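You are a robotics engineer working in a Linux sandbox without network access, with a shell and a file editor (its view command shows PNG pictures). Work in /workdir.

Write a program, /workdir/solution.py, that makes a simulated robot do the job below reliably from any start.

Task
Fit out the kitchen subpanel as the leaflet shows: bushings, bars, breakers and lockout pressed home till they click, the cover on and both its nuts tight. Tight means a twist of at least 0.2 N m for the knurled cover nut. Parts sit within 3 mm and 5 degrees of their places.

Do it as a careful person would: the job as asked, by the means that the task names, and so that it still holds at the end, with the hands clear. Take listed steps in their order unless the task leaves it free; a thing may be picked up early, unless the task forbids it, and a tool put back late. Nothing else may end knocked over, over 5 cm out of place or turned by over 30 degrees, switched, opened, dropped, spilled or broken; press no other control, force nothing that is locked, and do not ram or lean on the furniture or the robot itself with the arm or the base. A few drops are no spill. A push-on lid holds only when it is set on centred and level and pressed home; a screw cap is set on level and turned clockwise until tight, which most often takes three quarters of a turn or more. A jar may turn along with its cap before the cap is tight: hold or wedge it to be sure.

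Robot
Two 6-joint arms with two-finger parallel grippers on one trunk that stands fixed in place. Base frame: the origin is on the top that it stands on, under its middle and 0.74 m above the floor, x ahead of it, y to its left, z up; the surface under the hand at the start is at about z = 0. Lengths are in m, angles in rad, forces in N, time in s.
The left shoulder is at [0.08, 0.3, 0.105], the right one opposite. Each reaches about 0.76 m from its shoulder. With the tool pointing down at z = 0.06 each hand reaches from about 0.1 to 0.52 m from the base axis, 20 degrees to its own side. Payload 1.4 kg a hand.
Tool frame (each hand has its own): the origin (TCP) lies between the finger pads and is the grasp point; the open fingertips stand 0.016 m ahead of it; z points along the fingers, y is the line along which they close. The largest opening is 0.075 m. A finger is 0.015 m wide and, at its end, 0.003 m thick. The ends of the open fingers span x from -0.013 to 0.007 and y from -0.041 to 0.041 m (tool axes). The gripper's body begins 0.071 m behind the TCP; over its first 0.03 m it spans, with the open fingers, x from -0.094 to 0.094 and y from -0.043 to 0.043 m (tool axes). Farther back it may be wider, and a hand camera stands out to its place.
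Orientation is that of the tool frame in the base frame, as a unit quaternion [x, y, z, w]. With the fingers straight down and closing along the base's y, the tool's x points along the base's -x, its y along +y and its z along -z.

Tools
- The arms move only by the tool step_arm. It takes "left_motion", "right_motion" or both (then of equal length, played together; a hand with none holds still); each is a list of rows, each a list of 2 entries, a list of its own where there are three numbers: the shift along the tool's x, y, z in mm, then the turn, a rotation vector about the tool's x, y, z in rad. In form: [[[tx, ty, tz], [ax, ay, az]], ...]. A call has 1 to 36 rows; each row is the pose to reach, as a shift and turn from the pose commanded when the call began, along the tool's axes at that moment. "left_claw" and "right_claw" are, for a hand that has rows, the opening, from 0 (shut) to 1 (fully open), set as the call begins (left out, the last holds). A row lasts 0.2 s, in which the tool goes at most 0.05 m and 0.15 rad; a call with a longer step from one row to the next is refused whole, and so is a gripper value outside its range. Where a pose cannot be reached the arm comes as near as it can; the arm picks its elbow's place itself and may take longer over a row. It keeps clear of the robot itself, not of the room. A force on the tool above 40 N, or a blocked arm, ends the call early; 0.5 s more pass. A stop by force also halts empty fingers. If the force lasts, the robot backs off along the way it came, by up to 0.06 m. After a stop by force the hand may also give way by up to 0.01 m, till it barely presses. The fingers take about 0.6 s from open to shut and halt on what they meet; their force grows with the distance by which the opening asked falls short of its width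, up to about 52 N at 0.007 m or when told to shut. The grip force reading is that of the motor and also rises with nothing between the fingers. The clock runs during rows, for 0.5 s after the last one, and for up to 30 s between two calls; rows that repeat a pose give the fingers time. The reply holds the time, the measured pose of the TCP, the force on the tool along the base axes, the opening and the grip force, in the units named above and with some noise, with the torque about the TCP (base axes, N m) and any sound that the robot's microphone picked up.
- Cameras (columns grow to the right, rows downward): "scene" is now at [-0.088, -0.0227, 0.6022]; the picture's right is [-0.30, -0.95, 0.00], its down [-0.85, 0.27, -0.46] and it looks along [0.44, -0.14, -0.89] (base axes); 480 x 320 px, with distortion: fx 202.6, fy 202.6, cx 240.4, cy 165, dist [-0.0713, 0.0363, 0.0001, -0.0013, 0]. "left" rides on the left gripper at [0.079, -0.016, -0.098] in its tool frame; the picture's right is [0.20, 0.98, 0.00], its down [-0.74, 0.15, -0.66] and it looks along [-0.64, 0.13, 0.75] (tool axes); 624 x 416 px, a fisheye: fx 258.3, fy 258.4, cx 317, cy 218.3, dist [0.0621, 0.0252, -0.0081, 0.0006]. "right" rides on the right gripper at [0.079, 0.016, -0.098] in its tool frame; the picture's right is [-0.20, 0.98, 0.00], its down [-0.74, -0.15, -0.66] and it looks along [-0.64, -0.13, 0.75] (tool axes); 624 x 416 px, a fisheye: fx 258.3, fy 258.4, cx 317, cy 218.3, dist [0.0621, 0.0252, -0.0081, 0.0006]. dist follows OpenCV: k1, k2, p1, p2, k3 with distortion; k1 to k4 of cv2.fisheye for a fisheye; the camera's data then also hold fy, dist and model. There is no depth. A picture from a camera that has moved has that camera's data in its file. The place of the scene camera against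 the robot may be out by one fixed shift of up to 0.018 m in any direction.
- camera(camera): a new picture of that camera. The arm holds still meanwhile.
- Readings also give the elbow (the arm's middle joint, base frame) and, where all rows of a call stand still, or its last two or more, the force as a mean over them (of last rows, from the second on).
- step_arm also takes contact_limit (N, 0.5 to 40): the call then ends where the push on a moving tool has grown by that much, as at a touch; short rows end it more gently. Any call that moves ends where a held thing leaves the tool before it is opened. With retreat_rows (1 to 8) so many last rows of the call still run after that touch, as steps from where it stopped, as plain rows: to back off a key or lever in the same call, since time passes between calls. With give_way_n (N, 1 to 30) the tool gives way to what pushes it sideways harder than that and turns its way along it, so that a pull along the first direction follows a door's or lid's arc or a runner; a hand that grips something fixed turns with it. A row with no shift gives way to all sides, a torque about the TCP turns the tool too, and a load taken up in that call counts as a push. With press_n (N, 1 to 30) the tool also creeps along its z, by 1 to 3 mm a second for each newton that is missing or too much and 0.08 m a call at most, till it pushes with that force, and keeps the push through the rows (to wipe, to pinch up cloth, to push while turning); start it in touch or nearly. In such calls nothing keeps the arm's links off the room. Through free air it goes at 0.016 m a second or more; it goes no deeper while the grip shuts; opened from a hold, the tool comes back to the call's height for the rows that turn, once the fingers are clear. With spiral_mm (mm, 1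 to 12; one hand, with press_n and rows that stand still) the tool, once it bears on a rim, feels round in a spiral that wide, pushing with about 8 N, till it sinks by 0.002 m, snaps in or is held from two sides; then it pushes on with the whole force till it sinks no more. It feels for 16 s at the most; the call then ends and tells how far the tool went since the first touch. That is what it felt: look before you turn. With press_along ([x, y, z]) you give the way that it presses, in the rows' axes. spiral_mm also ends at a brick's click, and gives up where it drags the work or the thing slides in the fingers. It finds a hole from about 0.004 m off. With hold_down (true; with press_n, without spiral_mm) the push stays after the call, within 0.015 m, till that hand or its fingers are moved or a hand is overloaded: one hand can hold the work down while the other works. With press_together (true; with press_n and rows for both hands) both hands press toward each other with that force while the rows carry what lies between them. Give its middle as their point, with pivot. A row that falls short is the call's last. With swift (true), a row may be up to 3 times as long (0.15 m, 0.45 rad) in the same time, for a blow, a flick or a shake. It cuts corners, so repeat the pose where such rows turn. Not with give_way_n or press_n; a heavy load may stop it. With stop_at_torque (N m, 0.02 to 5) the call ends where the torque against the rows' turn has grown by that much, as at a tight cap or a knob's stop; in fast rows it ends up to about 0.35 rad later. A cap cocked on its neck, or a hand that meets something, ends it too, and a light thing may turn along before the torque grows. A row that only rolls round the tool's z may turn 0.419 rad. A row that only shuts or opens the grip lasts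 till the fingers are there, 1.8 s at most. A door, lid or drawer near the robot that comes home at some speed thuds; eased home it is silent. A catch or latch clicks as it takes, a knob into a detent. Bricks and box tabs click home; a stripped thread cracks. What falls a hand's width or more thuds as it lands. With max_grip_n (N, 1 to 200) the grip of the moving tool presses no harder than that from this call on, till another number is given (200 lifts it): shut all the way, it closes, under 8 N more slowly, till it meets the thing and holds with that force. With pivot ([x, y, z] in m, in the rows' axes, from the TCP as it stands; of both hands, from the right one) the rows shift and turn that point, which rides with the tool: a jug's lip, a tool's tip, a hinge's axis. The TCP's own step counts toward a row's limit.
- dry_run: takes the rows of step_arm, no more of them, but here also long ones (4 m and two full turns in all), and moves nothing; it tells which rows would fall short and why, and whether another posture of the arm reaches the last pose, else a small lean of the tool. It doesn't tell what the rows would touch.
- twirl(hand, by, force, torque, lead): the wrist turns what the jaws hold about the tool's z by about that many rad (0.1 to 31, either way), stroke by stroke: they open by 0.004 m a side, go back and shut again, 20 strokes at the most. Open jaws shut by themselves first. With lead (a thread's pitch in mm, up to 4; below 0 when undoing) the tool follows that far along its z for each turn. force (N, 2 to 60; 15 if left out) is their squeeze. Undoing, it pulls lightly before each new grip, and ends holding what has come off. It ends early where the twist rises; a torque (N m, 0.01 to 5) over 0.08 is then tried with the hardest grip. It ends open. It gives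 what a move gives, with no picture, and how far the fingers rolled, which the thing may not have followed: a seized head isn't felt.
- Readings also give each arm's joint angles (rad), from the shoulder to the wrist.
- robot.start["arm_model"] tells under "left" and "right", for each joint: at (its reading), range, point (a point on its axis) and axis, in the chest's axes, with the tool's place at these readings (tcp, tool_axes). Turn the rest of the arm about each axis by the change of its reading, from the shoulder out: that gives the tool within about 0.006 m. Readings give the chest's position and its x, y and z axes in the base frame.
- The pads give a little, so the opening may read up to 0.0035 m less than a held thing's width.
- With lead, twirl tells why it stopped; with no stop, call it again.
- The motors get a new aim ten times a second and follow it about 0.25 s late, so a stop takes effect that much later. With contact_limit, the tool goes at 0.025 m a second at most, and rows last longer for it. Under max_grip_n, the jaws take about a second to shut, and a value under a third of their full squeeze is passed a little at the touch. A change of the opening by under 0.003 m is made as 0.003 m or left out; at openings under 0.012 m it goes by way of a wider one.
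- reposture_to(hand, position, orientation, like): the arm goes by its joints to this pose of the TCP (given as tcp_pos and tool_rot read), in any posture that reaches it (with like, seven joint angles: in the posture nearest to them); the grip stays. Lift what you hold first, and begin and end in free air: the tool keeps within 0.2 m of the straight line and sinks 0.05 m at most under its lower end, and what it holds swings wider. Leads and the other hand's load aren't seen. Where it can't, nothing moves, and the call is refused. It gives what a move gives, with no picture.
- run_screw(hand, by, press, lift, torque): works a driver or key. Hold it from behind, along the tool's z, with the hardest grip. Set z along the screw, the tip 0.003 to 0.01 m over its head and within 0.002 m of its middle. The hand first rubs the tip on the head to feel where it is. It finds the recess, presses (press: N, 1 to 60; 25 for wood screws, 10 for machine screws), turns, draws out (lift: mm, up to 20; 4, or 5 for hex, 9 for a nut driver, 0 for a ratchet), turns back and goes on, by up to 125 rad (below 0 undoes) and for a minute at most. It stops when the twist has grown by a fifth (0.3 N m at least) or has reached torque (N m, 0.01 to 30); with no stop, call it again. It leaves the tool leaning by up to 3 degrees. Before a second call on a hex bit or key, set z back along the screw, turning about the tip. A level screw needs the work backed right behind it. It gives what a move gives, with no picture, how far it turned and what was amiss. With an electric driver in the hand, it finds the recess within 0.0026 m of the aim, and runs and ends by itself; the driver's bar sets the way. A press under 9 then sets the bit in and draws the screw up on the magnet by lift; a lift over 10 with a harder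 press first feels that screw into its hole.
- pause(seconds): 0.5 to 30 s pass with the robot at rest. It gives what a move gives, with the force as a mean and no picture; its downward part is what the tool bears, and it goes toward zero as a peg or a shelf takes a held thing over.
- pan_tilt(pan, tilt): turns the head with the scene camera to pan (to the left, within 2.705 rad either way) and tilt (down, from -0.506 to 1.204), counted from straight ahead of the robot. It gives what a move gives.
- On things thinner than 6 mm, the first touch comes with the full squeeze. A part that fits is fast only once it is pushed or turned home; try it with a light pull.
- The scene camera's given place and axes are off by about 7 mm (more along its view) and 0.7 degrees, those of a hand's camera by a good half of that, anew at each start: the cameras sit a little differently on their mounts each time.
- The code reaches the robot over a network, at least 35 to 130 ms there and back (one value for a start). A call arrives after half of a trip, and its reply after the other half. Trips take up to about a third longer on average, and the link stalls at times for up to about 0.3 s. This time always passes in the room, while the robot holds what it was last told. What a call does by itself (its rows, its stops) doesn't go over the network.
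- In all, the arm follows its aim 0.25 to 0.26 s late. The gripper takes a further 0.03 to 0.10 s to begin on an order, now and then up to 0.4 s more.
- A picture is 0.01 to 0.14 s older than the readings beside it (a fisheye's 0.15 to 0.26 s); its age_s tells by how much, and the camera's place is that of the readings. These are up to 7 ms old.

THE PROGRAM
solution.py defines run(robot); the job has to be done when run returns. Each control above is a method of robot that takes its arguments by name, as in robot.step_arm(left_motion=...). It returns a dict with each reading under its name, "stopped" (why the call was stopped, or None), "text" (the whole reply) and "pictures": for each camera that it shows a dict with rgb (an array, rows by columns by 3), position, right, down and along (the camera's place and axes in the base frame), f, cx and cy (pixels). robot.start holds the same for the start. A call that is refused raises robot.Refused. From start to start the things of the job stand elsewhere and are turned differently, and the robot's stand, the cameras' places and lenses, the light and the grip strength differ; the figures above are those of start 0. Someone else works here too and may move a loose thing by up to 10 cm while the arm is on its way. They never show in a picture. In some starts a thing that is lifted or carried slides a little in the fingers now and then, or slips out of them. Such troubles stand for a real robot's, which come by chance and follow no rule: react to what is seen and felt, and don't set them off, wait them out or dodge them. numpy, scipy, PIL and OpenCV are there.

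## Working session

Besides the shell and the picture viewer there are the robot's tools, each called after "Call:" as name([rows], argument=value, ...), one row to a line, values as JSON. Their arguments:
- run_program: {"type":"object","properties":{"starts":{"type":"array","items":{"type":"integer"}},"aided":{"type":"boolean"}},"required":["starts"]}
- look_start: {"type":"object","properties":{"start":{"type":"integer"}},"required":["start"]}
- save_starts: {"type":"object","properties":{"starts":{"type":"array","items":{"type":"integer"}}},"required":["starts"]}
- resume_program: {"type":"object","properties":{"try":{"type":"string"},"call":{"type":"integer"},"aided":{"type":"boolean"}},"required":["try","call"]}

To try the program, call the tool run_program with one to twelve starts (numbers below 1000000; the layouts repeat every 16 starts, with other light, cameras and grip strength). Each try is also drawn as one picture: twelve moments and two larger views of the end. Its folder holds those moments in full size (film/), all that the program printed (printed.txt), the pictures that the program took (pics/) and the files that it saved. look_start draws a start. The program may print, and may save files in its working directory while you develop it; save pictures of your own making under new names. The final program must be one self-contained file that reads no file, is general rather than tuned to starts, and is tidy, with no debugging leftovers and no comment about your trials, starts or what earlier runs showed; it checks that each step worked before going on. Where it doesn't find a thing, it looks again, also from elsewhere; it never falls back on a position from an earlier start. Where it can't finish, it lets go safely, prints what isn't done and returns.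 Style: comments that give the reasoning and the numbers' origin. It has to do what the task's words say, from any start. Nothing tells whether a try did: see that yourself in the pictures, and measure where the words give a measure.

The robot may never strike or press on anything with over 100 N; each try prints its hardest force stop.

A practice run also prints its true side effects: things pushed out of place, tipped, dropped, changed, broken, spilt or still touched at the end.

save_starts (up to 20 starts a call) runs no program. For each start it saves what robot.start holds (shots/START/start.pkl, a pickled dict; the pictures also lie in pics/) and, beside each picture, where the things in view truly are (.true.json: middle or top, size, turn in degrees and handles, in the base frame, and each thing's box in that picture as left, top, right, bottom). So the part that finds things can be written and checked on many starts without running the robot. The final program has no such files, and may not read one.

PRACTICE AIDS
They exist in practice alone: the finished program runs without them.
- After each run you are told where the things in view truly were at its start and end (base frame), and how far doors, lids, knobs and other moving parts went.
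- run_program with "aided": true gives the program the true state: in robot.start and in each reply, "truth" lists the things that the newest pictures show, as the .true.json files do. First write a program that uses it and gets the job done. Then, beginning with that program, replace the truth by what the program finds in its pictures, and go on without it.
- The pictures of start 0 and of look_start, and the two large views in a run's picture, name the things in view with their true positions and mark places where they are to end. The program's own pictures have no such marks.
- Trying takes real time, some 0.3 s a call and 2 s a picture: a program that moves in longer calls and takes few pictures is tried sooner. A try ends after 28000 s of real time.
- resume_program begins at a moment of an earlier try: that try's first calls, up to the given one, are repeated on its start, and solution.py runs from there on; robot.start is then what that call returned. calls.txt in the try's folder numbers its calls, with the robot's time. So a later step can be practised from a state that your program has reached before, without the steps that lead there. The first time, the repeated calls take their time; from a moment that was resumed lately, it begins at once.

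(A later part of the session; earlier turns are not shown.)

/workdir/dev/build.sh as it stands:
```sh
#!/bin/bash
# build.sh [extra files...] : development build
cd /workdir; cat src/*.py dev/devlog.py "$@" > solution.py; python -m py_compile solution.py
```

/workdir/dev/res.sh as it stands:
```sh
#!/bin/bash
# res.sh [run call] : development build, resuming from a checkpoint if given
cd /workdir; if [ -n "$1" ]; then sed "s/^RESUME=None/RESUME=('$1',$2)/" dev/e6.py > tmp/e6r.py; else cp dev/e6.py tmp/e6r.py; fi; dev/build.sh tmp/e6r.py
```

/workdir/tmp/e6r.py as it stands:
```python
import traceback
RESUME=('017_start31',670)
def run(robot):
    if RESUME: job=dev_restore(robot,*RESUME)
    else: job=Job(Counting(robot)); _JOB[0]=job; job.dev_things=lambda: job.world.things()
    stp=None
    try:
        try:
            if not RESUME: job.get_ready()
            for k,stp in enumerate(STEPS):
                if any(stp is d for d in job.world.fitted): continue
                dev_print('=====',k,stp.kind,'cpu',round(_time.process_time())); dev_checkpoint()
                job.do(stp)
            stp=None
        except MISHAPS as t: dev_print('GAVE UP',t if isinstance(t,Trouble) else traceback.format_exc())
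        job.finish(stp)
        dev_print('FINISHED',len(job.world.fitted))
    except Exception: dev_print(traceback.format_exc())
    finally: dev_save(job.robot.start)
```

```bash
cd /workdir && cat src/i_job.py; sed -n 1,250p src/j_job.py
```

```text
# ----------------------------------------------------------------------------
# Getting to know the place.
# ----------------------------------------------------------------------------

# Views of the box that exercise every joint: the point looked at (mm, box axes), the way the
# camera faces (degrees), its distance (m), and the hand's lean outward and sideways.
CALIBRATION_VIEWS = dict(
    right=[(-10, 0, 0, 0.27, 0, 0), (-10, 0, 85, 0.25, 0, 0), (0, 0, 30, 0.26, 0.5, 0.25), (-30, -30, -45, 0.22, 0, 0)],
    left=[(0, 30, -60, 0.28, 0, 0), (0, 30, -110, 0.26, 0, 0), (0, 40, -10, 0.26, 0, 0), (-20, 20, -55, 0.3, 0.6, 0.2)])
PARKED_SWING = dict(right=-60 * DEG, left=40 * DEG)  # out of the other arm's way and of the scene camera's
CELLS = np.c_[grid(*(np.arange(a + 0.02, b, 0.02) for a, b in BENCH.T))]
CELLS = np.c_[CELLS, np.full(len(CELLS), 0.01)]


class Explorer:
    def __init__(self, robot):
        self.robot = robot
        self.right, self.left = self.arms = Arm(robot, "right"), Arm(robot, "left")
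        self.world = World(self.arms)
        self.out = None  # the arm that is at work; the other one is parked
        self.last_seen = np.zeros(3)  # where the part at work was last known to be

    def obstacles(self, arm, but=None):
        other = self.left if arm is self.right else self.right
        return self.world.things(but) + [Thing("parked arm", flat(*other.chain.base[:2], PARKED_SWING[other.side]))]

    def parked(self, arm):
        return tucked(arm, np.r_[PARKED_SWING[arm.side], np.zeros(5)])

    def go(self, arm, goal, opening=None, but=None):
        """Through the air to the joint angles `goal`."""
        if self.out not in (None, arm):
            self.go(self.out, self.parked(self.out))
        self.out = arm
        hand = arm.hand(max(arm.opening, opening or 0), arm.held)
        way = None if goal is None else route(arm, goal, self.obstacles(arm, but), hand)
        if way is None:
            raise Trouble(f"no clear way for the {arm.side} arm")
        arm.follow(way, opening, 0.6 if arm.held else 1.0)

    def scene_view(self, pan, tilt):
        self.robot.pan_tilt(pan=pan, tilt=tilt)
        pic = self.robot.camera(camera="scene")["pictures"]["scene"]
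        return View(pic, camera_place(pic))

    def find_box(self):
        """The box and the leaflet, roughly, from the head.  Returns the view that showed them."""
        pic = self.robot.start["pictures"]["scene"]
        others = (self.scene_view(pan, tilt) for tilt in (1.1, 0.85) for pan in (-0.5, 0.0, 0.5))
        for view in itertools.chain([View(pic, camera_place(pic))], others):
            fit = self.world.first_sight_of_box(view, np.arange(-42, 43, 6) * DEG)
            if fit:
                self.world.box = Thing("box", flat(*fit.T[:2, 3], yaw_of(fit.T)))
                self.world.leaflet = Thing("leaflet", Finder(view).leaflet(self.world.box)[1])
                return view
        raise Trouble("the box isn't to be seen")

    def calibrate(self, arm):
        world, calibration = self.world, arm.calibration
        view, fit = arm.find_fingers(arm.view_of(self.robot.start["pictures"][arm.side]))
        dev_print(arm.side, "fingers", fit.share)  #DEV
        if fit.share > 0.6:
            calibration.note_fingers(view, fit)
            calibration.refit(world.box.T)
        views = CALIBRATION_VIEWS[arm.side]
        for k, (x, y, yaw, distance, lean, side) in enumerate(views * 2):
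            if k >= len(views) and len(calibration.sightings) >= 3:
                return
            point, distance = apply(world.box.T, (x * MM, y * MM, 0.02)), distance + 0.02 * (k >= len(views))
            goal = vantage(arm, point, yaw_of(world.box.T) + yaw * DEG, distance, self.obstacles(arm), lean, side)
            if goal is None:
                continue
            self.go(arm, goal)
            view = arm.look()
            if not calibration.sightings or world.see_box(arm, view) is None:
                fit = world.first_sight_of_box(view, yaw_of(world.box.T) + np.arange(-12, 13, 3) * DEG)
                dev_print("    first sight", fit and (round(fit.share, 2), twist_to(world.box.T, fit.T) * TW))  #DEV
                if fit:
                    calibration.note_box(arm.q, view, fit)
            calibration.refit(world.box.T)
        if len(calibration.sightings) < 2:
            raise Trouble(f"the {arm.side} hand's camera doesn't find the box")

    def get_ready(self):
        world = self.world
        scene = self.find_box()
        dev_tag("cal")  #DEV
        self.out = self.left
        self.calibrate(self.right)
        # The arm tells better than the head where the box is, so all that the head saw moves along.
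        shift = self.right.calibration.values[10:13] * (1, 1, 0)
        self.right.calibration.values[10:13] -= shift
        world.box.T, world.leaflet.T, scene.place = (shifted(T, -shift) for T in (world.box.T, world.leaflet.T, scene.place))
        self.calibrate(self.left)
        # The hands look first where the head sees something that is neither wood nor known.
        interest, shown = np.full(len(CELLS), 0.3), scene.shows(CELLS)
        uv = scene.pixel(CELLS[shown])
        wood = cv2.erode(Finder(scene).likeness("wood"), np.ones((5, 5)))[tuple(uv.round().astype(int).T[::-1])]
        interest[shown] = np.where(scene.trace(world.fixed(), uv).thing < 0, 1.03 - np.clip(2 * wood, 0, 1), 0.1)
        self.survey(interest, world.missing, 16)

    def stations(self, arm):
        """Places to look at the bench from, each with the cells that it shows well."""
        pic = self.robot.start["pictures"][arm.side]
        for swing, radius, turn in itertools.product(np.arange(-80, 61, 14) * DEG, (0.17, 0.3, 0.43, 0.56), (0, -0.8, 0.8)):
            point = arm.chain.base + (radius * math.cos(swing), radius * math.sin(swing), 0.02)
            q = vantage(arm, point, swing + turn, 0.26, self.obstacles(arm)) if on_bench(point[:2]) else None
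            if q is not None:
                view = arm.view_of(pic, q)
                shown = view.shows(CELLS) & (np.linalg.norm(CELLS - view.place[:3, 3], axis=1) < 0.34)
                shown[shown] = view.trace(self.world.fixed(), view.pixel(CELLS[shown])).thing < 0
                yield arm, q, shown

    def seek(self, kind):
        """Looks for a part that is lost, first round where it last was."""
        near = np.exp(-0.5 * (np.linalg.norm((CELLS - self.last_seen)[:, :2], axis=1) / 0.07) ** 2)
        self.survey(0.02 + near, lambda: not self.world.of_kind(kind), 12)

    def survey(self, interest, wanted, most):
        """Looks from wherever most of the interesting cells show, till nothing is wanted any more."""
        dev_tag("survey")  #DEV
        stations = [station for arm in self.arms if not arm.held for station in self.stations(arm)]
        for _ in range(most):
            if not wanted() or not stations:
                return
            gains = [interest[shown].sum() / (1 + 0.3 * abs(q[0] - arm.q[0]) + 0.3 * abs(q[5]) + 1.5 * (arm is not self.out))
                     for arm, q, shown in stations]
            arm, q, shown = stations.pop(int(np.argmax(gains)))
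            try:
                self.go(arm, q, FULL_OPENING)
            except Trouble:
                continue
            self.world.update(arm.look())
            interest[shown] *= 0.2
            dev_print("survey", arm.side, q.round(2), "missing", self.world.missing())  #DEV


# ----------------------------------------------------------------------------
# Taking and setting down.
# ----------------------------------------------------------------------------

PADS = pose(UP * 12 * MM)  # where the pads bear on a part, in tool axes
GRIPPED = np.r_[np.array([1.5, 0.7, 0.7]) * MM, np.array([0.5, 0.5, 0.7]) * DEG]  # sigmas of a part's pose as it is gripped
SLIP = np.r_[np.array([0.9, 0.4, 3.5]) * MM, np.array([0.7, 3.5, 0.7]) * DEG]     # and of a slide, about PADS
CARRY = CRUISE - 15 * MM   # a part's foot at this height is above the breakers that stand about
# To rake a part in, the hand lies on its side, which keeps the camera off the bench: the lean (rad),
# and the opening that lifts the hand's body clear while the lower finger does the work.
RAKES = [(0.6, 0.0), (0.7, 0.0), (0.8, 0.0), (0.9, 0.025), (1.0, 0.05), (1.1, FULL_OPENING)]


def holds(arm, grip):
    return -4.5 < arm.opening / MM - grip.width < 4.0  # the pads give by up to 3.5 mm


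def tips_height(T, opening):
    return apply(T, np.vstack(finger_points(opening)))[:, 2].min()


class Handler(Explorer):
    def look_aside(self, part):
        """Looks at a part in a tight spot from wherever it shows best, and keeps its pose against the box."""
        world, others = self.world, self.world.things(part)
        stations = [(arm, q) for arm in self.arms for yaw in np.arange(0, 360, 20) * DEG
                    if (q := vantage(arm, part.middle, yaw, 0.2, self.obstacles(arm))) is not None]
        if not stations:
            return
        arm, q = max(stations, key=lambda s: (1 + 0.3 * (s[0] is self.out))
                     * len(s[0].view_of(self.robot.start["pictures"][s[0].side], s[1]).outline(part, others)[0]))
        self.go(arm, q, FULL_OPENING)
        view = arm.look()
        world.update(view)
        box = world.see_box(arm, view) if part.seen_in is view else None
        if box is not None:
            T, sight = inv(box) @ part.T, (part.middle - view.place[:3, 3]) @ box[:3, :3]
            part.by_box = T if world.in_box(part) else shifted(T, -sight * T[2, 3] / sight[2])  # both stand on the bench
            part.T = upright(world.box.T @ part.by_box)
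            dev_print("  aside", T[:3, 3], part.by_box[:3, 3])  #DEV

    def locate(self, arm, part):
        """Looks, and tells whether the part's pose is now known in this view: by itself, or by way of the box."""
        view, yaw = arm.look(), yaw_of(part.T)
        self.world.update(view)
        if part not in self.world.loose:
            raise Trouble(f"the {part.kind} isn't where it was")
        if part.seen_in is not view:
            box = None if part.by_box is None else self.world.see_box(arm, view)
            if box is None:
                dev_print("  UNSEEN", part.kind)  #DEV
                return False
            part.T = upright(box @ part.by_box)
        if not MARKS[part.kind].period:
            part.T = flat(*part.T[:2, 3], yaw, part.T[2, 3])
        return True

    def hover(self, arm, part, then):
        """Chooses a grasp and looks from high above it and again from close by, since the part may
        have been moved.  Returns the grasp, and how far above it the hand is."""
        grasp, unseen = None, 0
        for _ in range(8):
            before = part.T
            if grasp is None:
                grasp, height = best_grasp(arm, part, self.obstacles(arm, part), then), None
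                if grasp is None:
                    raise Trouble(f"the {part.kind} can't be gripped where it is")
            grip, T = grasp.grip, part.T @ grasp.reach
            opening, high = opening_for(grip, grip.play), CRUISE - grip.low * MM
            low = high if high < 55 * MM else (grip.top - grip.low + 14) * MM
            if height is None:
                self.go(arm, above(arm, T, high), max(opening, WIDE))
                height = high
            else:
                arm.free_move(climb(arm, T, height, low))
                height = low
            if not self.locate(arm, part):
                part.shunned.append(T)
                grasp, unseen = None, unseen + 1
                if unseen == 2:
                    self.look_aside(part)
                continue
            shift = twist_to(before, part.T)
            dev_print("  pick", arm.side, part.kind, round(height / MM), (shift * TW).round(1), "z", round(part.T[2, 3] / MM, 1), "cost", round(grasp.cost, 2), "lean", round(np.arccos(-grasp.hold[2, 2]), 2), round(norm(twist_to(grasp.hold, grasp.reach)[3:]), 2), "play", grip.play, grip.x)  #DEV
            if norm(shift[:3]) > 15 * MM or abs(shift[5]) > 10 * DEG \
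                    or awkwardness(arm, part.T @ grasp.reach, opening, self.obstacles(arm, part), margin=0.3) == np.inf:
                grasp = None
            elif height == low:
                return grasp, height
        self.world.loose = [other for other in self.world.loose if other is not part]
        raise Trouble(f"the {part.kind} can't be made out")

    def feel_bench(self, arm, part, T, opening):
        """One picture tells a small part's distance only to some mm.  A light touch on the bench
        beside it tells its height, and with that where along the line of sight it is."""
        drop = tips_height(T, opening) - part.T[2, 3]
        if abs(part.T[2, 3]) > 12 * MM or awkwardness(arm, raised(T, -drop), opening, self.obstacles(arm, part), margin=0.3) == np.inf:
            return
        arm.line(raised(T, 10 * MM - drop), pace=0.3, rest=0)
        arm.touch(4, 19 * MM)
        rise = tips_height(arm.T, opening) - part.T[2, 3]
        dev_print("  bench", round(rise / MM, 1), arm.force)  #DEV
        if abs(rise) > 8.5 * MM:
            self.back_off(arm, opening)
            raise Trouble(f"the fingers don't get down beside the {part.kind}")
        sight = part.middle - part.seen_in.place[:3, 3]
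        part.T = shifted(part.T, sight * rise / sight[2])

    def grip_part(self, arm, part, grasp, height):
        """From that height above the grasp, goes down and shuts the fingers.  Returns the pose aimed at."""
        grip, T = grasp.grip, part.T @ grasp.reach
        opening, start = opening_for(grip, grip.play), (grip.top - grip.low + 5) * MM
        arm.free_move(climb(arm, T, height, start), opening, rest=0)
        arm.settle(arm.calibration.tool(above(arm, T, start)), TIPS, 1.0 * MM)
        if part.kind in LOW_PARTS:
            self.feel_bench(arm, part, T, opening)
        T = raised(part.T @ grasp.reach, 6 * MM * grip.rests)
        arm.line(T, pace=0.3, rest=0)
        arm.settle(T, TIPS, 0.8 * MM)
        if grip.rests:
            arm.touch(4, 12 * MM)
        dev_print("  at grasp", (arm.T[:3, 3] - (part.T @ grasp.reach)[:3, 3]).round(4) * 1000, arm.force)  #DEV
        arm.grip(0.0, max_grip_n=200)
        dev_print("  gripped", round(arm.opening / MM, 1), grip.width, (arm.T[:3, 3] - (part.T @ grasp.reach)[:3, 3]).round(4) * 1000, arm.force)  #DEV
        if not holds(arm, grip):
            self.back_off(arm, opening)
            raise Trouble(f"the fingers missed the {part.kind}")
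        return T

    def pick(self, arm, part, then):
        """Grips a part and lifts it.  `then` tells for each grasp the cost of what is to follow."""
        dev_tag("pick")  #DEV
        self.last_seen = part.middle
        try:
            grasp, height = self.hover(arm, part, then)
            T = self.grip_part(arm, part, grasp, height)
        except Trouble:
            part.shunned.append(arm.T)
            raise
        self.world.loose.remove(part)
        # The pads centre the part between them; along them it stays where the hand came to stand.
        hold = grasp.hold if grasp.grip.rests else moved(grasp.hold, twist_to(T, arm.T) * (1, 0, 1, 0, 1, 0))
        arm.held, arm.grasp, self.last_seen = Thing(part.kind, inv(hold)), grasp, part.middle
        shown = self.note_hold(arm)
        arm.free_move(climb(arm, arm.T, 0, max(CARRY - part.T[2, 3], 20 * MM), arm.held.T[:3, 3]), rest=0)
        if not shown:
            self.note_hold(arm)

    def note_hold(self, arm):
        """Keeps how the part looks in the fingers, best while it still stands where it was seen.
        Returns whether most of it showed."""
        view, pads, part = arm.look(), arm.T @ PADS, arm.held.at(arm.T @ arm.held.T)
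        spread = np.abs(np.kron(np.eye(2), arm.held.T[:3, :3].T)) @ GRIPPED
        fit = view.fit(part, self.world.things(), spread, (4, 3, 2, 2))
        dev_print("    hold", round(fit.share, 2), fit.count, (twist_to(pads, fit.T @ inv(part.T) @ pads) * TW).round(1))  #DEV
        if fit.share > 0.6 and fit.count >= 25:
            part.T = fit.T
        P, *looks = view.edges_on(part, self.world.things())
        arm.held.T, arm.as_gripped = inv(arm.T) @ part.T, (inv(pads) @ part.T, [apply(inv(pads) @ part.T, P)] + looks)
        return fit.count >= 0.6 * len(view.outline(part, [])[0])

    def see_held(self, arm, view):
        """Measures how far the part has slid along the pads or turned between them since it was gripped."""
        if not holds(arm, arm.grasp.grip):
            raise Trouble(f"the {arm.held.kind} has slipped out")
        (first, edges), pads = arm.as_gripped, arm.T @ PADS

        def outline(T):
            shown = view.shows(apply(T, edges[0]))
            return [column[shown] for column in edges]

        fit = view.adjust(arm.T @ arm.held.T @ inv(first), SLIP, outline, (2, 2))
        wide = max((view.adjust(moved(pads, np.array(guess) * SLIP), SLIP, outline, (10, 6, 4, 2, 2))
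                    for guess in ((0, 0, 0, 0, 0, 0), (0, 0, 2, 0, 0, 0), (0, 0, 0, 0, 2, 0), (0, 0, 0, 0, -2, 0))), key=lambda f: f.share)
        dev_print("    held", fit.count, *(f"{f.share:.2f} {(twist_to(pads, f.T) * TW)[[0, 2, 4]].round(1)}" for f in (fit, wide)), round(arm.opening / MM, 1))  #DEV
        fit = wide if wide.share > fit.share + 0.05 else fit
        if fit.share < 0.4:
            raise Trouble(f"the {arm.held.kind} isn't seen in the fingers")
        # Under a pixel is the measure's own scatter.
        motion = np.linalg.norm(view.pixel(apply(fit.T, edges[0])) - view.pixel(apply(pads, edges[0])), axis=1).mean()
        arm.held.T = inv(arm.T) @ (fit.T if motion > 1.0 else pads) @ first
        if motion > 1.0: dev_print("    SLID", round(motion, 1), (twist_to(pads, fit.T) * TW)[[0, 2, 4]].round(1))  #DEV

    def back_off(self, arm, opening):
        """Lets go and rises straight up."""
        arm.held = None
        arm.grip(opening)
        arm.free_move(climb(arm, arm.T, 0, max(25 * MM, CRUISE + 5 * MM - apply(arm.T, TIPS)[2])))

    def free_spots(self, kind, near):
        """Poses on the bench, nearest to a point first, with a finger's room all round the part."""
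        shape, things = SHAPES[kind], self.world.things()
        outline = np.c_[grid(*(np.linspace(-h, h, 2 + int(h / 0.008)) for h in shape.half[:2]))]
        spots = CELLS[on_bench(CELLS[:, :2] + 0.06) & on_bench(CELLS[:, :2] - 0.06)]
        spots = [spot for spot in spots if min(norm(spot - arm.chain.base) for arm in self.arms) > 0.18]
        for x, y, _ in sorted(spots, key=lambda spot: norm(spot[:2] - near[:2])):
            for yaw in np.array([0, -30, 30, -60, 60, 90] if MARKS[kind].period else [0]) * DEG:
                T = flat(x, y, yaw)
                skirt = np.c_[outline, np.full((len(outline), 2), 0.012)]
                if clearance(placed(T, skirt), things) > 0.016:
                    yield T

    def set_down(self, arm, then):
        """Sets the held part on the bench where the right hand can take it easily."""
        dev_tag("set down")  #DEV
        kind, grasp, best = arm.held.kind, arm.grasp, (np.inf, None)
        between = (self.world.box.T[:3, 3] + arm.chain.base) / 2
        for T in itertools.islice(self.free_spots(kind, between), 400):
            cost, place = best_place(arm, kind, inv(arm.held.T), grasp.grip, same_places(kind, T), self.obstacles(arm), 15 * MM)
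            if cost < best[0] and (again := best_grasp(self.right, Thing(kind, place), self.obstacles(self.right), then, best[0] - cost)):
                best = (cost + again.cost, place)
            if best[0] < 0.45:
                break
        if best[1] is None:
            raise Trouble(f"there is no room to set the {kind} down")
        place, foot = best[1], arm.held.T[:3, 3]
        T = place @ inv(arm.held.T)
        dev_print("  set down at", place[:3, 3], round(yaw_of(place) / DEG), round(best[0], 2))  #DEV
        self.go(arm, above(arm, T, CARRY, foot))
        view = arm.look()
        try:
            self.see_held(arm, view)
        except Trouble:  # however it hangs in the fingers, it is best off on the bench
            if not holds(arm, grasp.grip):
                raise
        self.world.update(view, [arm.held.at(arm.T @ arm.held.T)])
        T = place @ inv(arm.held.T)
        if clearance(placed(T, arm.hand(held=arm.held)), self.world.loose) < 3 * MM:
            raise Trouble(f"something is in the {kind}'s way")
        arm.free_move(climb(arm, T, CARRY, 12 * MM, foot))
        arm.touch(4, 24 * MM)
        dev_print("  down", (twist_to(place, arm.T @ arm.held.T) * TW).round(1), arm.force)  #DEV
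        part = Thing(kind, upright(arm.T @ arm.held.T))
        part.facing = 1.0
        self.world.loose.append(part)
        self.back_off(arm, opening_for(grasp.grip, 6))
        return part

    def plan_rake(self, arm, part):
        """The hand's pose with a fingertip just behind the part, that fingertip, the opening and the way to go; or None."""
        others, out = self.obstacles(arm, part), np.r_[outward(arm, part.middle), 0]
        body = np.c_[apply(part.T, part.shape.points), np.zeros(len(part.shape.points))]
        needed = min(5 * MM, clearance(body, others) - 0.3 * MM)
        turns = sorted(np.arange(-165, 181, 15) * DEG, key=abs)
        for under, turn, length in itertools.product((1.6, np.inf), turns, (0.06, 0.09, 0.04)):  # best to an easy grasp
            back = rot(UP * turn) @ out
            way = -length * back
            if min(clearance(body + np.r_[way * f, 0], others) for f in (0.1, 0.25, 0.5, 0.75, 1)) < needed:
```

```bash
cd /workdir && sed -n 250,600p src/j_job.py; cat dev/e6.py dev/devlog.py
```

```text
            if min(clearance(body + np.r_[way * f, 0], others) for f in (0.1, 0.25, 0.5, 0.75, 1)) < needed:
                continue
            behind = part.middle + back * (((body[:, :3] - part.middle) @ back).max() + 5 * MM)
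            behind[2] = body[:, 2].max() - 4 * MM
            for x, (lean, opening), side in itertools.product((0, 4 * MM), RAKES, (1, -1)):
                R = hand_down(math.atan2(back[1], back[0]) + side * np.pi / 2, lean * back[:2])
                tip = np.array([x, -np.sign(R[2, 1]) * (opening / 2 + FINGER[0, 4]), TIP])
                T = pose(behind - R @ tip, R)
                if all(awkwardness(arm, shifted(T, way * f), opening, others, 10 * MM) < np.inf for f in (0, 0.5, 1)) \
                        and above(arm, T, CARRY, tip) is not None:
                    there = part.at(shifted(part.T, way))
                    if any(best_grasp(hand, there, self.obstacles(hand, part), ferrying, under) for hand in self.arms):
                        return T, tip, opening, way
                    break
        return None

    def rake(self, arm, part):
        """Draws a low part that no grip gets at to where one does, under a fingertip that bears lightly on its far edge."""
        dev_tag("rake")  #DEV
        self.last_seen = part.middle
        for height in (CARRY, 25 * MM, None):
            plan = self.plan_rake(arm, part)
            if plan is None:
                raise Trouble(f"the {part.kind} can't be drawn out")
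            T, tip, opening, way = plan
            dev_print("  rake", arm.side, part.T[:3, 3], arm.solve(T).round(2), tip, opening, way)  #DEV
            if height:
                self.go(arm, above(arm, T, height, tip), opening)
                self.locate(arm, part)
        arm.line(raised(T, 9 * MM), opening)
        arm.settle(raised(T, 9 * MM), tip)
        arm.touch(4, 18 * MM)
        dev_print("  rake on", ((apply(arm.T, tip) - apply(T, tip)) * 1000).round(1), arm.force)  #DEV
        arm.look()  #DEV
        start = arm.calibration.tool(arm.chain.solve(arm.aim) - arm.bias)
        arm.press(3, arm.rows_to(shifted(start, way), 0.12))
        dev_print("  raked", ((apply(arm.T, tip) - apply(T, tip)) * 1000).round(1), arm.force)  #DEV
        arm.look()  #DEV
        part.T, part.by_box, part.shunned = shifted(part.T, way), None, []
        self.back_off(arm, opening)
        self.world.update(arm.look())


# ----------------------------------------------------------------------------
# Doing the job.
# ----------------------------------------------------------------------------

ATTEMPTS = 8
MISHAPS = (Trouble, ValueError, IndexError, cv2.error)  # a fit on a useless picture may also fail in the numbers
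STROKE = 225 * DEG  # as far as the wrist rolls, and five of the eight flats as which a nut's knurl grips
PECKS = [(1, 0), (-1, 0), (0, 1), (0, -1), (2, 0), (-2, 0), (1, 1), (-1, -1), (1, -1), (-1, 1), (0, 0)]
THREAD = 6 * MM     # a nut that is set on its stud stands this far above the cover; a turn takes it down 1 mm


class Job(Handler):
    def cost_of_fitting(self, step):
        """For the right hand: a function from a grasp to the cost of fitting the part with it."""
        known, places = {}, same_places(step.kind, self.world.box.T @ step.seat)

        def cost(grasp):
            hold = grasp.hold if MARKS[step.kind].period else flat(0, 0, -facing(grasp.hold)) @ grasp.hold
            key = (grasp.grip, tuple(hold.round(4).ravel()))
            if key not in known:
                too_slanted = step.kind == "nut" and hold[2, 2] > -0.999  # it is turned about the tool's z
                known[key] = np.inf if too_slanted else best_place(
                    self.right, step.kind, hold, grasp.grip, places, self.obstacles(self.right), step.stops[-1])[0]
            return known[key]
        return cost

    def fetch(self, step):
        """Gets a part for this step into the right hand, by way of a nearer spot if need be."""
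        world, then = self.world, self.cost_of_fitting(step)
        ways = [(self.right, then), (self.right, ferrying), (self.left, ferrying)]
        looked = False
        for _ in range(5):
            if not world.of_kind(step.kind):
                self.seek(step.kind)
            # One that has come to lie in the box would be in the way of the others.
            parts = [part for part in world.of_kind(step.kind) if world.in_box(part)] or world.of_kind(step.kind)
            if not parts:
                raise Trouble(f"no {step.kind} is to be seen")
            plans = [(grasp.cost, part, arm, after) for part in parts for arm, after in ways
                     if (grasp := best_grasp(arm, part, self.obstacles(arm, part), after))]
            if plans:
                _, part, arm, after = min(plans, key=lambda plan: plan[0])
                self.pick(arm, part, after)
                if after is not then:
                    self.pick(self.right, self.set_down(arm, then), then)
                return
            self.last_seen = parts[0].middle
            if not looked:  # a few mm may make the difference
                for part in parts:
                    self.look_aside(part)
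                looked = True
                continue
            rakes = [(norm(part.middle - arm.chain.base), arm, part) for part in parts
                     for arm in self.arms if part.kind in LOW_PARTS and self.plan_rake(arm, part)]
            if not rakes:
                break
            self.rake(*min(rakes, key=lambda plan: plan[0])[1:])
        world.loose = [part for part in world.loose if part.kind != step.kind]  # they may have been seen wrongly
        raise Trouble(f"no {step.kind} is within reach")

    def align(self, step):
        """Brings the held part to just above its seat.  One picture shows both it and the box, so
        what is left of the calibration's error drops out.  Returns where the seat seems to be."""
        arm, world = self.right, self.world
        dev_tag("align")  #DEV
        places = same_places(step.kind, world.box.T @ step.seat)
        cost, seat = best_place(arm, step.kind, inv(arm.held.T), arm.grasp.grip, places, self.obstacles(arm), step.stops[-1], 0.3)
        if cost == np.inf:
            raise Trouble(f"the {step.kind} can't be fitted as it is held")
        in_box, height = inv(world.box.T) @ seat, step.stops[0]
        self.go(arm, above(arm, seat @ inv(arm.held.T), height, arm.held.T[:3, 3]))
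        for stop in step.stops:
            if stop != height:
                arm.free_move(climb(arm, seat @ inv(arm.held.T), height, stop, arm.held.T[:3, 3], 0.3))
                height = stop
            for _ in range(3):
                view = arm.look()
                self.see_held(arm, view)
                box = world.see_box(arm, view, [arm.held.at(arm.T @ arm.held.T)])
                if box is None:
                    raise Trouble("the box isn't seen")
                seat, foot = box @ in_box, arm.held.T[:3, 3]
                off = twist_to(raised(seat, stop), arm.T @ arm.held.T)
                dev_print("  align", step.kind, round(stop / MM), (off * TW).round(1))  #DEV
                goal = above(arm, seat @ inv(arm.held.T), stop, foot)
                if goal is None:
                    raise Trouble(f"the {step.kind}'s seat is out of reach as it is held")
                arm.settle(arm.calibration.tool(goal), foot, 0.5 * MM)
                if norm(off[:2]) < (2.5 if stop == step.stops[-1] else 5) * MM:
                    break
        return seat

    def lower_into(self, step, seat):
        """Lowers the part till it bears on something.  If that is a rim, it is lifted and tried a little to the
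        side: the wrist is too soft to slide it there.  Returns where the seat is found to be.
        Every rim is 7.5 mm or more above the seat, or 5 mm above the start of a nut's thread."""
        arm, down, stop = self.right, -seat[:3, 2], step.stops[-1]
        dev_tag("press")  #DEV
        # The camera is least sure of the way that it faces, most of all along a bar.
        aside = flat(0, 0, facing(arm.T))[:3, :2] * (3.5 if step.kind in BARS else 2.2, 1.8) * MM
        place = seat
        for peck in PECKS:
            arm.touch(10 if step.kind in BARS else 5, stop + 4 * MM, down)
            if step.kind in BARS:  # with one end on the rim it tips between the pads
                self.see_held(arm, arm.look())
            off = twist_to(seat, arm.T @ arm.held.T)
            dev_print("  lowered", "(0, 0)" if place is seat else tuple(((place - seat)[:2, 3] / MM).round(1).tolist()), (off * TW).round(1), arm.force)  #DEV
            tipped = norm(off[3:5]) > 2.2 * DEG
            if arm.snapped or off[2] < (THREAD + 2.5 * MM if step.kind == "nut" else 5 * MM) and not tipped:
                return place
            arm.look()  #DEV
            if step.kind in BARS and tipped:
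                place = place @ pose((0, -np.sign(off[3]) * 2.5 * MM, 0))  # toward its low end
            else:
                place = shifted(seat, aside @ peck)
            arm.line(raised(arm.T, stop - off[2]), rest=0)
            T = raised(place @ inv(arm.held.T), stop)
            arm.line(T, rest=0)
            arm.settle(T, arm.held.T[:3, 3], 0.5 * MM)
        raise Trouble(f"the {step.kind} doesn't go in")

    def press_till_it_snaps(self, seat):
        """Pushes ever harder.  The controller's push ends at 30 N and a catch may need 45 N, so the
        last of it comes from aiming deeper, which the robot's own force stop bounds."""
        arm, down = self.right, -seat[:3, 2]
        for force in (14, 21, 30):
            if not arm.snapped:
                arm.press(force, arm.still(1.4), down)
                dev_print("  press", force, ((arm.T[:3, 3] - seat[:3, 3]) * 1000).round(1), arm.force, round(arm.opening / MM, 1))  #DEV
        for _ in range(3):
            if arm.snapped or arm.nudge(2 * MM * down):
                break
            dev_print("  nudge", ((arm.T[:3, 3] - seat[:3, 3]) * 1000).round(1), arm.force)  #DEV

    def press_from_above(self, step, seat):
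        """With the fingertips on its top the part is free to find its own way down."""
        arm, grip = self.right, PRESSES[step.kind]
        dev_tag("press top")  #DEV
        options = [(lean + awkwardness(arm, T, opening_for(grip, 0), self.obstacles(arm), 12 * MM), T) for yaw in grip.yaws
                   for lean in (0, 0.15, 0.3) for T in [seat @ grasp_of(grip, yaw * DEG, lean, 0).hold]]
        cost, T = min(options, key=lambda option: option[0])
        if cost == np.inf:
            raise Trouble(f"the fingers don't get at the {step.kind}'s top")
        self.go(arm, above(arm, T, 25 * MM), opening_for(grip, 0))
        arm.free_move(climb(arm, T, 25 * MM, 9 * MM, pace=0.3), rest=0)
        arm.settle(raised(T, 9 * MM), TIPS)
        arm.touch(5, 12 * MM)
        dev_print("  on top", (arm.T[:3, 3] - T[:3, 3]).round(4) * 1000, arm.force)  #DEV
        self.press_till_it_snaps(seat)
        arm.touch(3)
        self.back_off(arm, arm.opening)

    def tighten(self, seat):
        """Turns the nut clockwise, stroke by stroke, till it twice running resists with 0.33 N m: well over
        the 0.2 N m asked.  Under a 40 N grip the fingers would ride over the knurl at 0.7 N m."""
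        arm = self.right
        dev_tag("tighten")  #DEV
        foot, opening = arm.held.T[:3, 3], opening_for(arm.grasp.grip, 7)
        first = arm.T
        axis = flat(*apply(first, foot)[:2])
        middle = facing(first) - arm.q[5]  # the way the hand faces in the middle of its roll
        # After the first stroke the fingertips stay 5.5 mm above the cover, and the nut sinks between them.
        later = seat[2, 3] + 5.5 * MM - tips_height(first, opening)

        def at(turn, rise):
            return raised(axis @ flat(0, 0, middle + turn - facing(first)) @ inv(axis) @ first, rise)

        def rows(a, b, rises, step):
            n = 2 + int(abs(b - a) / step)
            return [arm.solve(at(*pair)) for pair in np.linspace((a, rises[0]), (b, rises[1]), n)[1:]] + [arm.solve(at(b, rises[1]))]

        arm.bias, rises, stops = np.zeros(6), (-1 * MM, -2 * MM), 0
        for _ in range(18):  # the thread's six turns take ten strokes
            began = wrap(facing(arm.T) - middle)
            stopped = arm.play(rows(began, -STROKE / 2, rises, 0.06 if stops else 0.135), stop_at_torque=0.33)
            ended = wrap(facing(arm.T) - middle)
            dev_print("  stroke", round(began, 2), round(ended, 2), (apply(inv(seat) @ arm.T, foot) * 1000).round(1), arm.force, arm.reply["right_torque"], round(arm.opening / MM, 1))  #DEV
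            if stopped and "torque" not in stopped:
                break
            stops = stops + 1 if stopped else 0
            if stops > 1 and began - ended < 0.7:
                return True
            if not stopped or ended < 0.8 - STROKE / 2:
                rises = (later + 0.6 * MM, later - 0.6 * MM)
                arm.grip(opening, 0.6)
                arm.play(rows(ended, STROKE / 2, (rises[1], rises[0]), 0.35), swift=True)
                arm.settle(at(STROKE / 2, rises[0]), foot, 1.5 * MM)
                arm.grip(0.0, 1.0, max_grip_n=40)
                if not holds(arm, arm.grasp.grip):
                    break
        return False

    def see_seated(self, step):
        """The part as it is seen at its seat, or None; and where the seat seems to be."""
        dev_tag("check")  #DEV
        arm, world = self.right, self.world
        seat = world.box.T @ step.seat
        for turn in (None, 0, 60, -60):
            if turn is not None:
                goal = vantage(arm, seat[:3, 3], yaw_of(seat) + turn * DEG, 0.2, self.obstacles(arm) + [Thing(step.kind, seat)])
                if goal is None:
                    continue
                self.go(arm, goal)
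            view = arm.look()
            box = world.see_box(arm, view, [Thing(step.kind, world.box.T @ step.seat)])
            if box is not None:
                seat = box @ step.seat
                fit = view.fit(Thing(step.kind, seat), [world.box.at(box)], spread_of(3, 4, 2, 3), (8, 5, 3, 2))
                dev_print("  check", round(fit.share, 2), fit.count, (twist_to(seat, fit.T) * TW).round(1))  #DEV
                if fit.share > 0.5 and fit.count >= FEW:
                    return Thing(step.kind, fit.T), seat
        return None, seat

    def fit_part(self, step):
        arm, world = self.right, self.world
        if not arm.held:
            self.fetch(step)
        arm.snapped, seat = False, self.align(step)
        dev_checkpoint("aligned")  #DEV
        seat = self.lower_into(step, seat)
        if step.kind == "nut":
            fast = self.tighten(seat)
        else:
            if step.kind in PRESSES:
                self.press_till_it_snaps(seat)
            arm.touch(3, down=-seat[:3, 2])
        self.back_off(arm, opening_for(arm.grasp.grip, RELEASE))
        part, seat = self.see_seated(step)
        if step.kind in PRESSES and part and not arm.snapped:
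            self.press_from_above(step, seat)
            part, seat = self.see_seated(step)
        off = twist_to(seat, part.T) if part else np.full(6, np.inf)
        in_place = norm(off[:2]) < 3.5 * MM and off[2] < 6 * MM and norm(off[3:5]) < 5 * DEG
        if not (arm.snapped if step.kind in PRESSES else in_place and (step.kind != "nut" or fast)):
            if part:
                world.loose.append(part)
            self.last_seen = seat[:3, 3]
            raise Trouble(f"the {step.kind} isn't home")
        dev_print("  DONE", step.kind, "in place", int(in_place))  #DEV
        world.add_to_box(step)
        arm.calibration.refit(world.box.T)

    def recover(self, step, keep):
        """After a trouble: gets the hand up, and empty unless it may keep the part for another try."""
        arm = self.out
        dev_tag("recover")  #DEV
        arm.look()  #DEV
        if arm.held and not holds(arm, arm.grasp.grip):
            self.last_seen, arm.held = arm.T[:3, 3], None
        if not arm.held:
            self.back_off(arm, max(arm.opening, 20 * MM) + 4 * MM)
            self.world.update(arm.look())
            return
        foot = arm.held.T[:3, 3]
        arm.free_move(climb(arm, arm.T, 0, max(10 * MM, CARRY - apply(arm.T, foot)[2]), foot))
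        if not keep or arm is not self.right:
            self.set_down(arm, self.cost_of_fitting(step))

    def do(self, step):
        """After a trouble the same hold gets a second try; then the part is set down and taken anew."""
        for attempt in range(ATTEMPTS):
            try:
                if attempt:
                    self.recover(step, keep=attempt % 2 == 1)
                return self.fit_part(step)
            except MISHAPS as trouble:
                dev_trouble(trouble)  #DEV
                why = trouble
        raise Trouble(why)

    def finish(self, step):
        """Sets down what is still held, and takes the hands clear."""
        for _ in range(3):
            try:
                if step:
                    self.recover(step, keep=False)
                return self.go(self.out, self.parked(self.out))
            except MISHAPS as trouble:
                dev_trouble(trouble)  #DEV
                print(f"The {self.out.side} arm didn't get clear: {trouble}.")


def run(robot):
    job, step = Job(robot), None
    try:
        job.get_ready()
        for step in STEPS:
            job.do(step)
        step = None
        print("All parts are in, the cover is on, both nuts are tight and the lockout is on.")
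    except MISHAPS as trouble:
        left = STEPS[len(job.world.fitted):]
        print(f"Stopped, as {trouble}.  Not fitted: {', '.join(step.kind for step in left)}.")
    if job.out:
        job.finish(step)
import traceback
RESUME=None
def run(robot):
    if RESUME: job=dev_restore(robot,*RESUME)
    else: job=Job(Counting(robot)); _JOB[0]=job; job.dev_things=lambda: job.world.things()
    stp=None
    try:
        try:
            if not RESUME: job.get_ready()
            for k,stp in enumerate(STEPS):
                if any(stp is d for d in job.world.fitted): continue
                dev_print('=====',k,stp.kind,'cpu',round(_time.process_time())); dev_checkpoint()
                job.do(stp)
            stp=None
        except MISHAPS as t: dev_print('GAVE UP',t if isinstance(t,Trouble) else traceback.format_exc())
        job.finish(stp)
        dev_print('FINISHED',len(job.world.fitted))
    except Exception: dev_print(traceback.format_exc())
    finally: dev_save(job.robot.start)
import pickle as _pk, time as _time, os as _os
np.set_printoptions(suppress=True,linewidth=190,precision=3)
TW=np.array([1000]*3+[1/DEG]*3)
_LOG=[];_MOV=[];_N=[0];_TAG=['']; _JOB=[None]
def dev_tag(t): _TAG[0]=t
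def dev_picture(arm,pic,view):
    j=_JOB[0]
    _LOG.append(dict(name=_TAG[0],pic=pic,side=arm.side,q=arm.q.copy(),w=arm.opening,cal=arm.calibration.values.copy(),place=view.place.copy(),T=arm.T,time=arm.reply.get('time'),held=arm.held and (arm.held.kind,arm.held.T.copy()),
        things=[(t.kind,t.T.copy()) for t in j.dev_things()] if j else []))
def dev_move(arm,args):
    r=arm.reply
    extra=[l for l in r['text'].split('\n') if l and not any(l.startswith(x) for x in ('left_','right_','time','chest','head','left joints allow','right joints allow'))]
    _MOV.append(dict(tag=_TAG[0],side=arm.side,aim=arm.aim.copy(),q=arm.q.copy(),T=arm.T,bias=arm.bias.copy(),args={k:(len(v) if 'motion' in k else v) for k,v in args.items()},rep={k:v for k,v in r.items() if k not in('pictures','text')},extra=extra))
    extra=[l for l in extra if 'stops so far' not in l]
    if extra or r['stopped'] and 'contact_limit' not in args: dev_print('  note',arm.side,r['stopped'],extra)
def dev_print(*a):
    with open('dev.txt','a') as f: print(f"[{_MOV[-1]['rep']['time'] if _MOV else 0:.0f}s p{len(_LOG)} m{len(_MOV)}]",*a,file=f)
def dev_save(start=None):
    _pk.dump(_LOG,open('log.pkl','wb')); _pk.dump(_MOV,open('mov.pkl','wb'))
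    if start is not None: _pk.dump(start,open('start.pkl','wb'))
def dev_candidate(*a): pass
class Counting:
    """robot proxy that counts calls like calls.txt does"""
    def __init__(self,robot,start=None,n=0): self._r=robot; self.start=start or robot.start; self.Refused=robot.Refused; self.n=n; self.truth=None
    def __getattr__(self,name):
        f=getattr(self._r,name)
        def call(**k):
            self.n+=1; r=f(**k)
            if r.get('truth') is not None: self.truth=r['truth']
            return r
        return call
def dev_state(job):
    def arm(a): return dict(values=a.calibration.values,sightings=a.calibration.sightings,fingers=a.calibration.fingers,aim=a.aim,bias=a.bias,reply={k:v for k,v in a.reply.items() if k!='pictures'},
        held=a.held and (a.held.kind,a.held.T),grasp=a.grasp and (tuple(a.grasp.grip),)+tuple(a.grasp[1:]),as_gripped=a.as_gripped,guessed=a.aim_guessed)
    w=job.world
    return dict(arms={a.side:arm(a) for a in job.arms},box=w.box.T,leaflet=w.leaflet.T,fitted=[k for k,s in enumerate(STEPS) if any(s is d for d in w.fitted)],loose=[(p.kind,p.T,p.facing) for p in w.loose],out=job.out.side)
def dev_checkpoint(name=''):
    job=_JOB[0]; dev_print('  ckpt',job.robot.n,name); _pk.dump(dev_state(job),open(f'ckpt_{job.robot.n}.pkl','wb'))
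def dev_restore(robot,run,call):
    d=f'/workdir/runs/{run}/'; s=_pk.load(open(d+f'ckpt_{call}.pkl','rb'))
    job=Job(Counting(robot,_pk.load(open(d+'start.pkl','rb')),call)); _JOB[0]=job; job.dev_things=lambda: job.world.things()
    for a in job.arms:
        e=s['arms'][a.side]; c=a.calibration; c.values,c.sightings,c.fingers=e['values'],e['sightings'],e['fingers']
        a.take({**e['reply'],'text':''}); a.aim,a.bias,a.as_gripped,a.aim_guessed=e['aim'],e['bias'],e['as_gripped'],e['guessed']
        a.held=e['held'] and Thing(*e['held']); a.grasp=e['grasp'] and Grasp(Grip(*e['grasp'][0]),*e['grasp'][1:])
    w=job.world; w.box=Thing('box',s['box']); w.leaflet=Thing('leaflet',s['leaflet'])
    for k in s['fitted']: w.add_to_box(STEPS[k])
    for k,T,f in s['loose']:
        t=Thing(k,T); t.facing=f; w.loose.append(t)
    job.out=job.right if s['out']=='right' else job.left
    return job
def dev_truth(word):
    t=_JOB[0].robot.truth
    t=t.get('things',t) if isinstance(t,dict) else t or []
    return [{k:v for k,v in e.items() if k not in('box','name','size')} for e in t if word in e.get('name','')]
def dev_trouble(t):
    import traceback
    dev_print('TROUBLE',t if isinstance(t,Trouble) else traceback.format_exc())
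```

```bash
cd /workdir && dev/res.sh && cat dev/sum.py
```

```text
import sys,glob,re
# sum.py run... : the noteworthy lines;  sum.py run a b : all lines (but noise) between times a and b
def clean(l):
    l=re.sub(r",? ?'stops so far[^']*'","",l.rstrip())
    if 'note' in l and (l.endswith('None []') or 'changed by as much' in l): return None
    l=l.replace('; the commanded pose is now the measured one','').replace(' (right hand)','').replace(' (the readings are from after the stop)','').replace('hand out of reach, approached as far as the arm can','OOR')
    return re.sub(r'  +',' ',l)
args=sys.argv[1:]
span=None
if len(args)==3 and args[1].isdigit() and '_' in args[0]: span=(int(args[1]),int(args[2])); args=args[:1]
for r in args:
  for d in sorted(glob.glob(f'/workdir/runs/{r}'+('' if '_' in r else '*'))):
    print('##',d.split('/')[-1]); head=None; n=0
    for l in open(d+'/dev.txt'):
        l=clean(l)
        if not l: continue
        if span:
            m=re.match(r'\[(\d+)s',l)
            if not m or span[0]<=int(m.group(1))<=span[1]: print(l[:210])
            continue
        if '=====' in l: head=' '.join(l.split('=====')[1].split()[:2]); n=0; continue
        if 'DONE' in l and l.endswith('1'): continue
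        if not re.search(r'TROUBLE|SLID|note|lowered \((?!0, 0)|aside|Trace|Error|on top|DONE|UNSEEN|GAVE UP|FINISHED|raked|File',l) or re.search(r"heard: (snap|click)'\]$|torque",l): continue
        n+=1
        if n>14 and not re.search('GAVE|FINISHED|Error|File',l): continue
        print((f'<{head}> ' if head else '   ')+l[:140]); head=None
```

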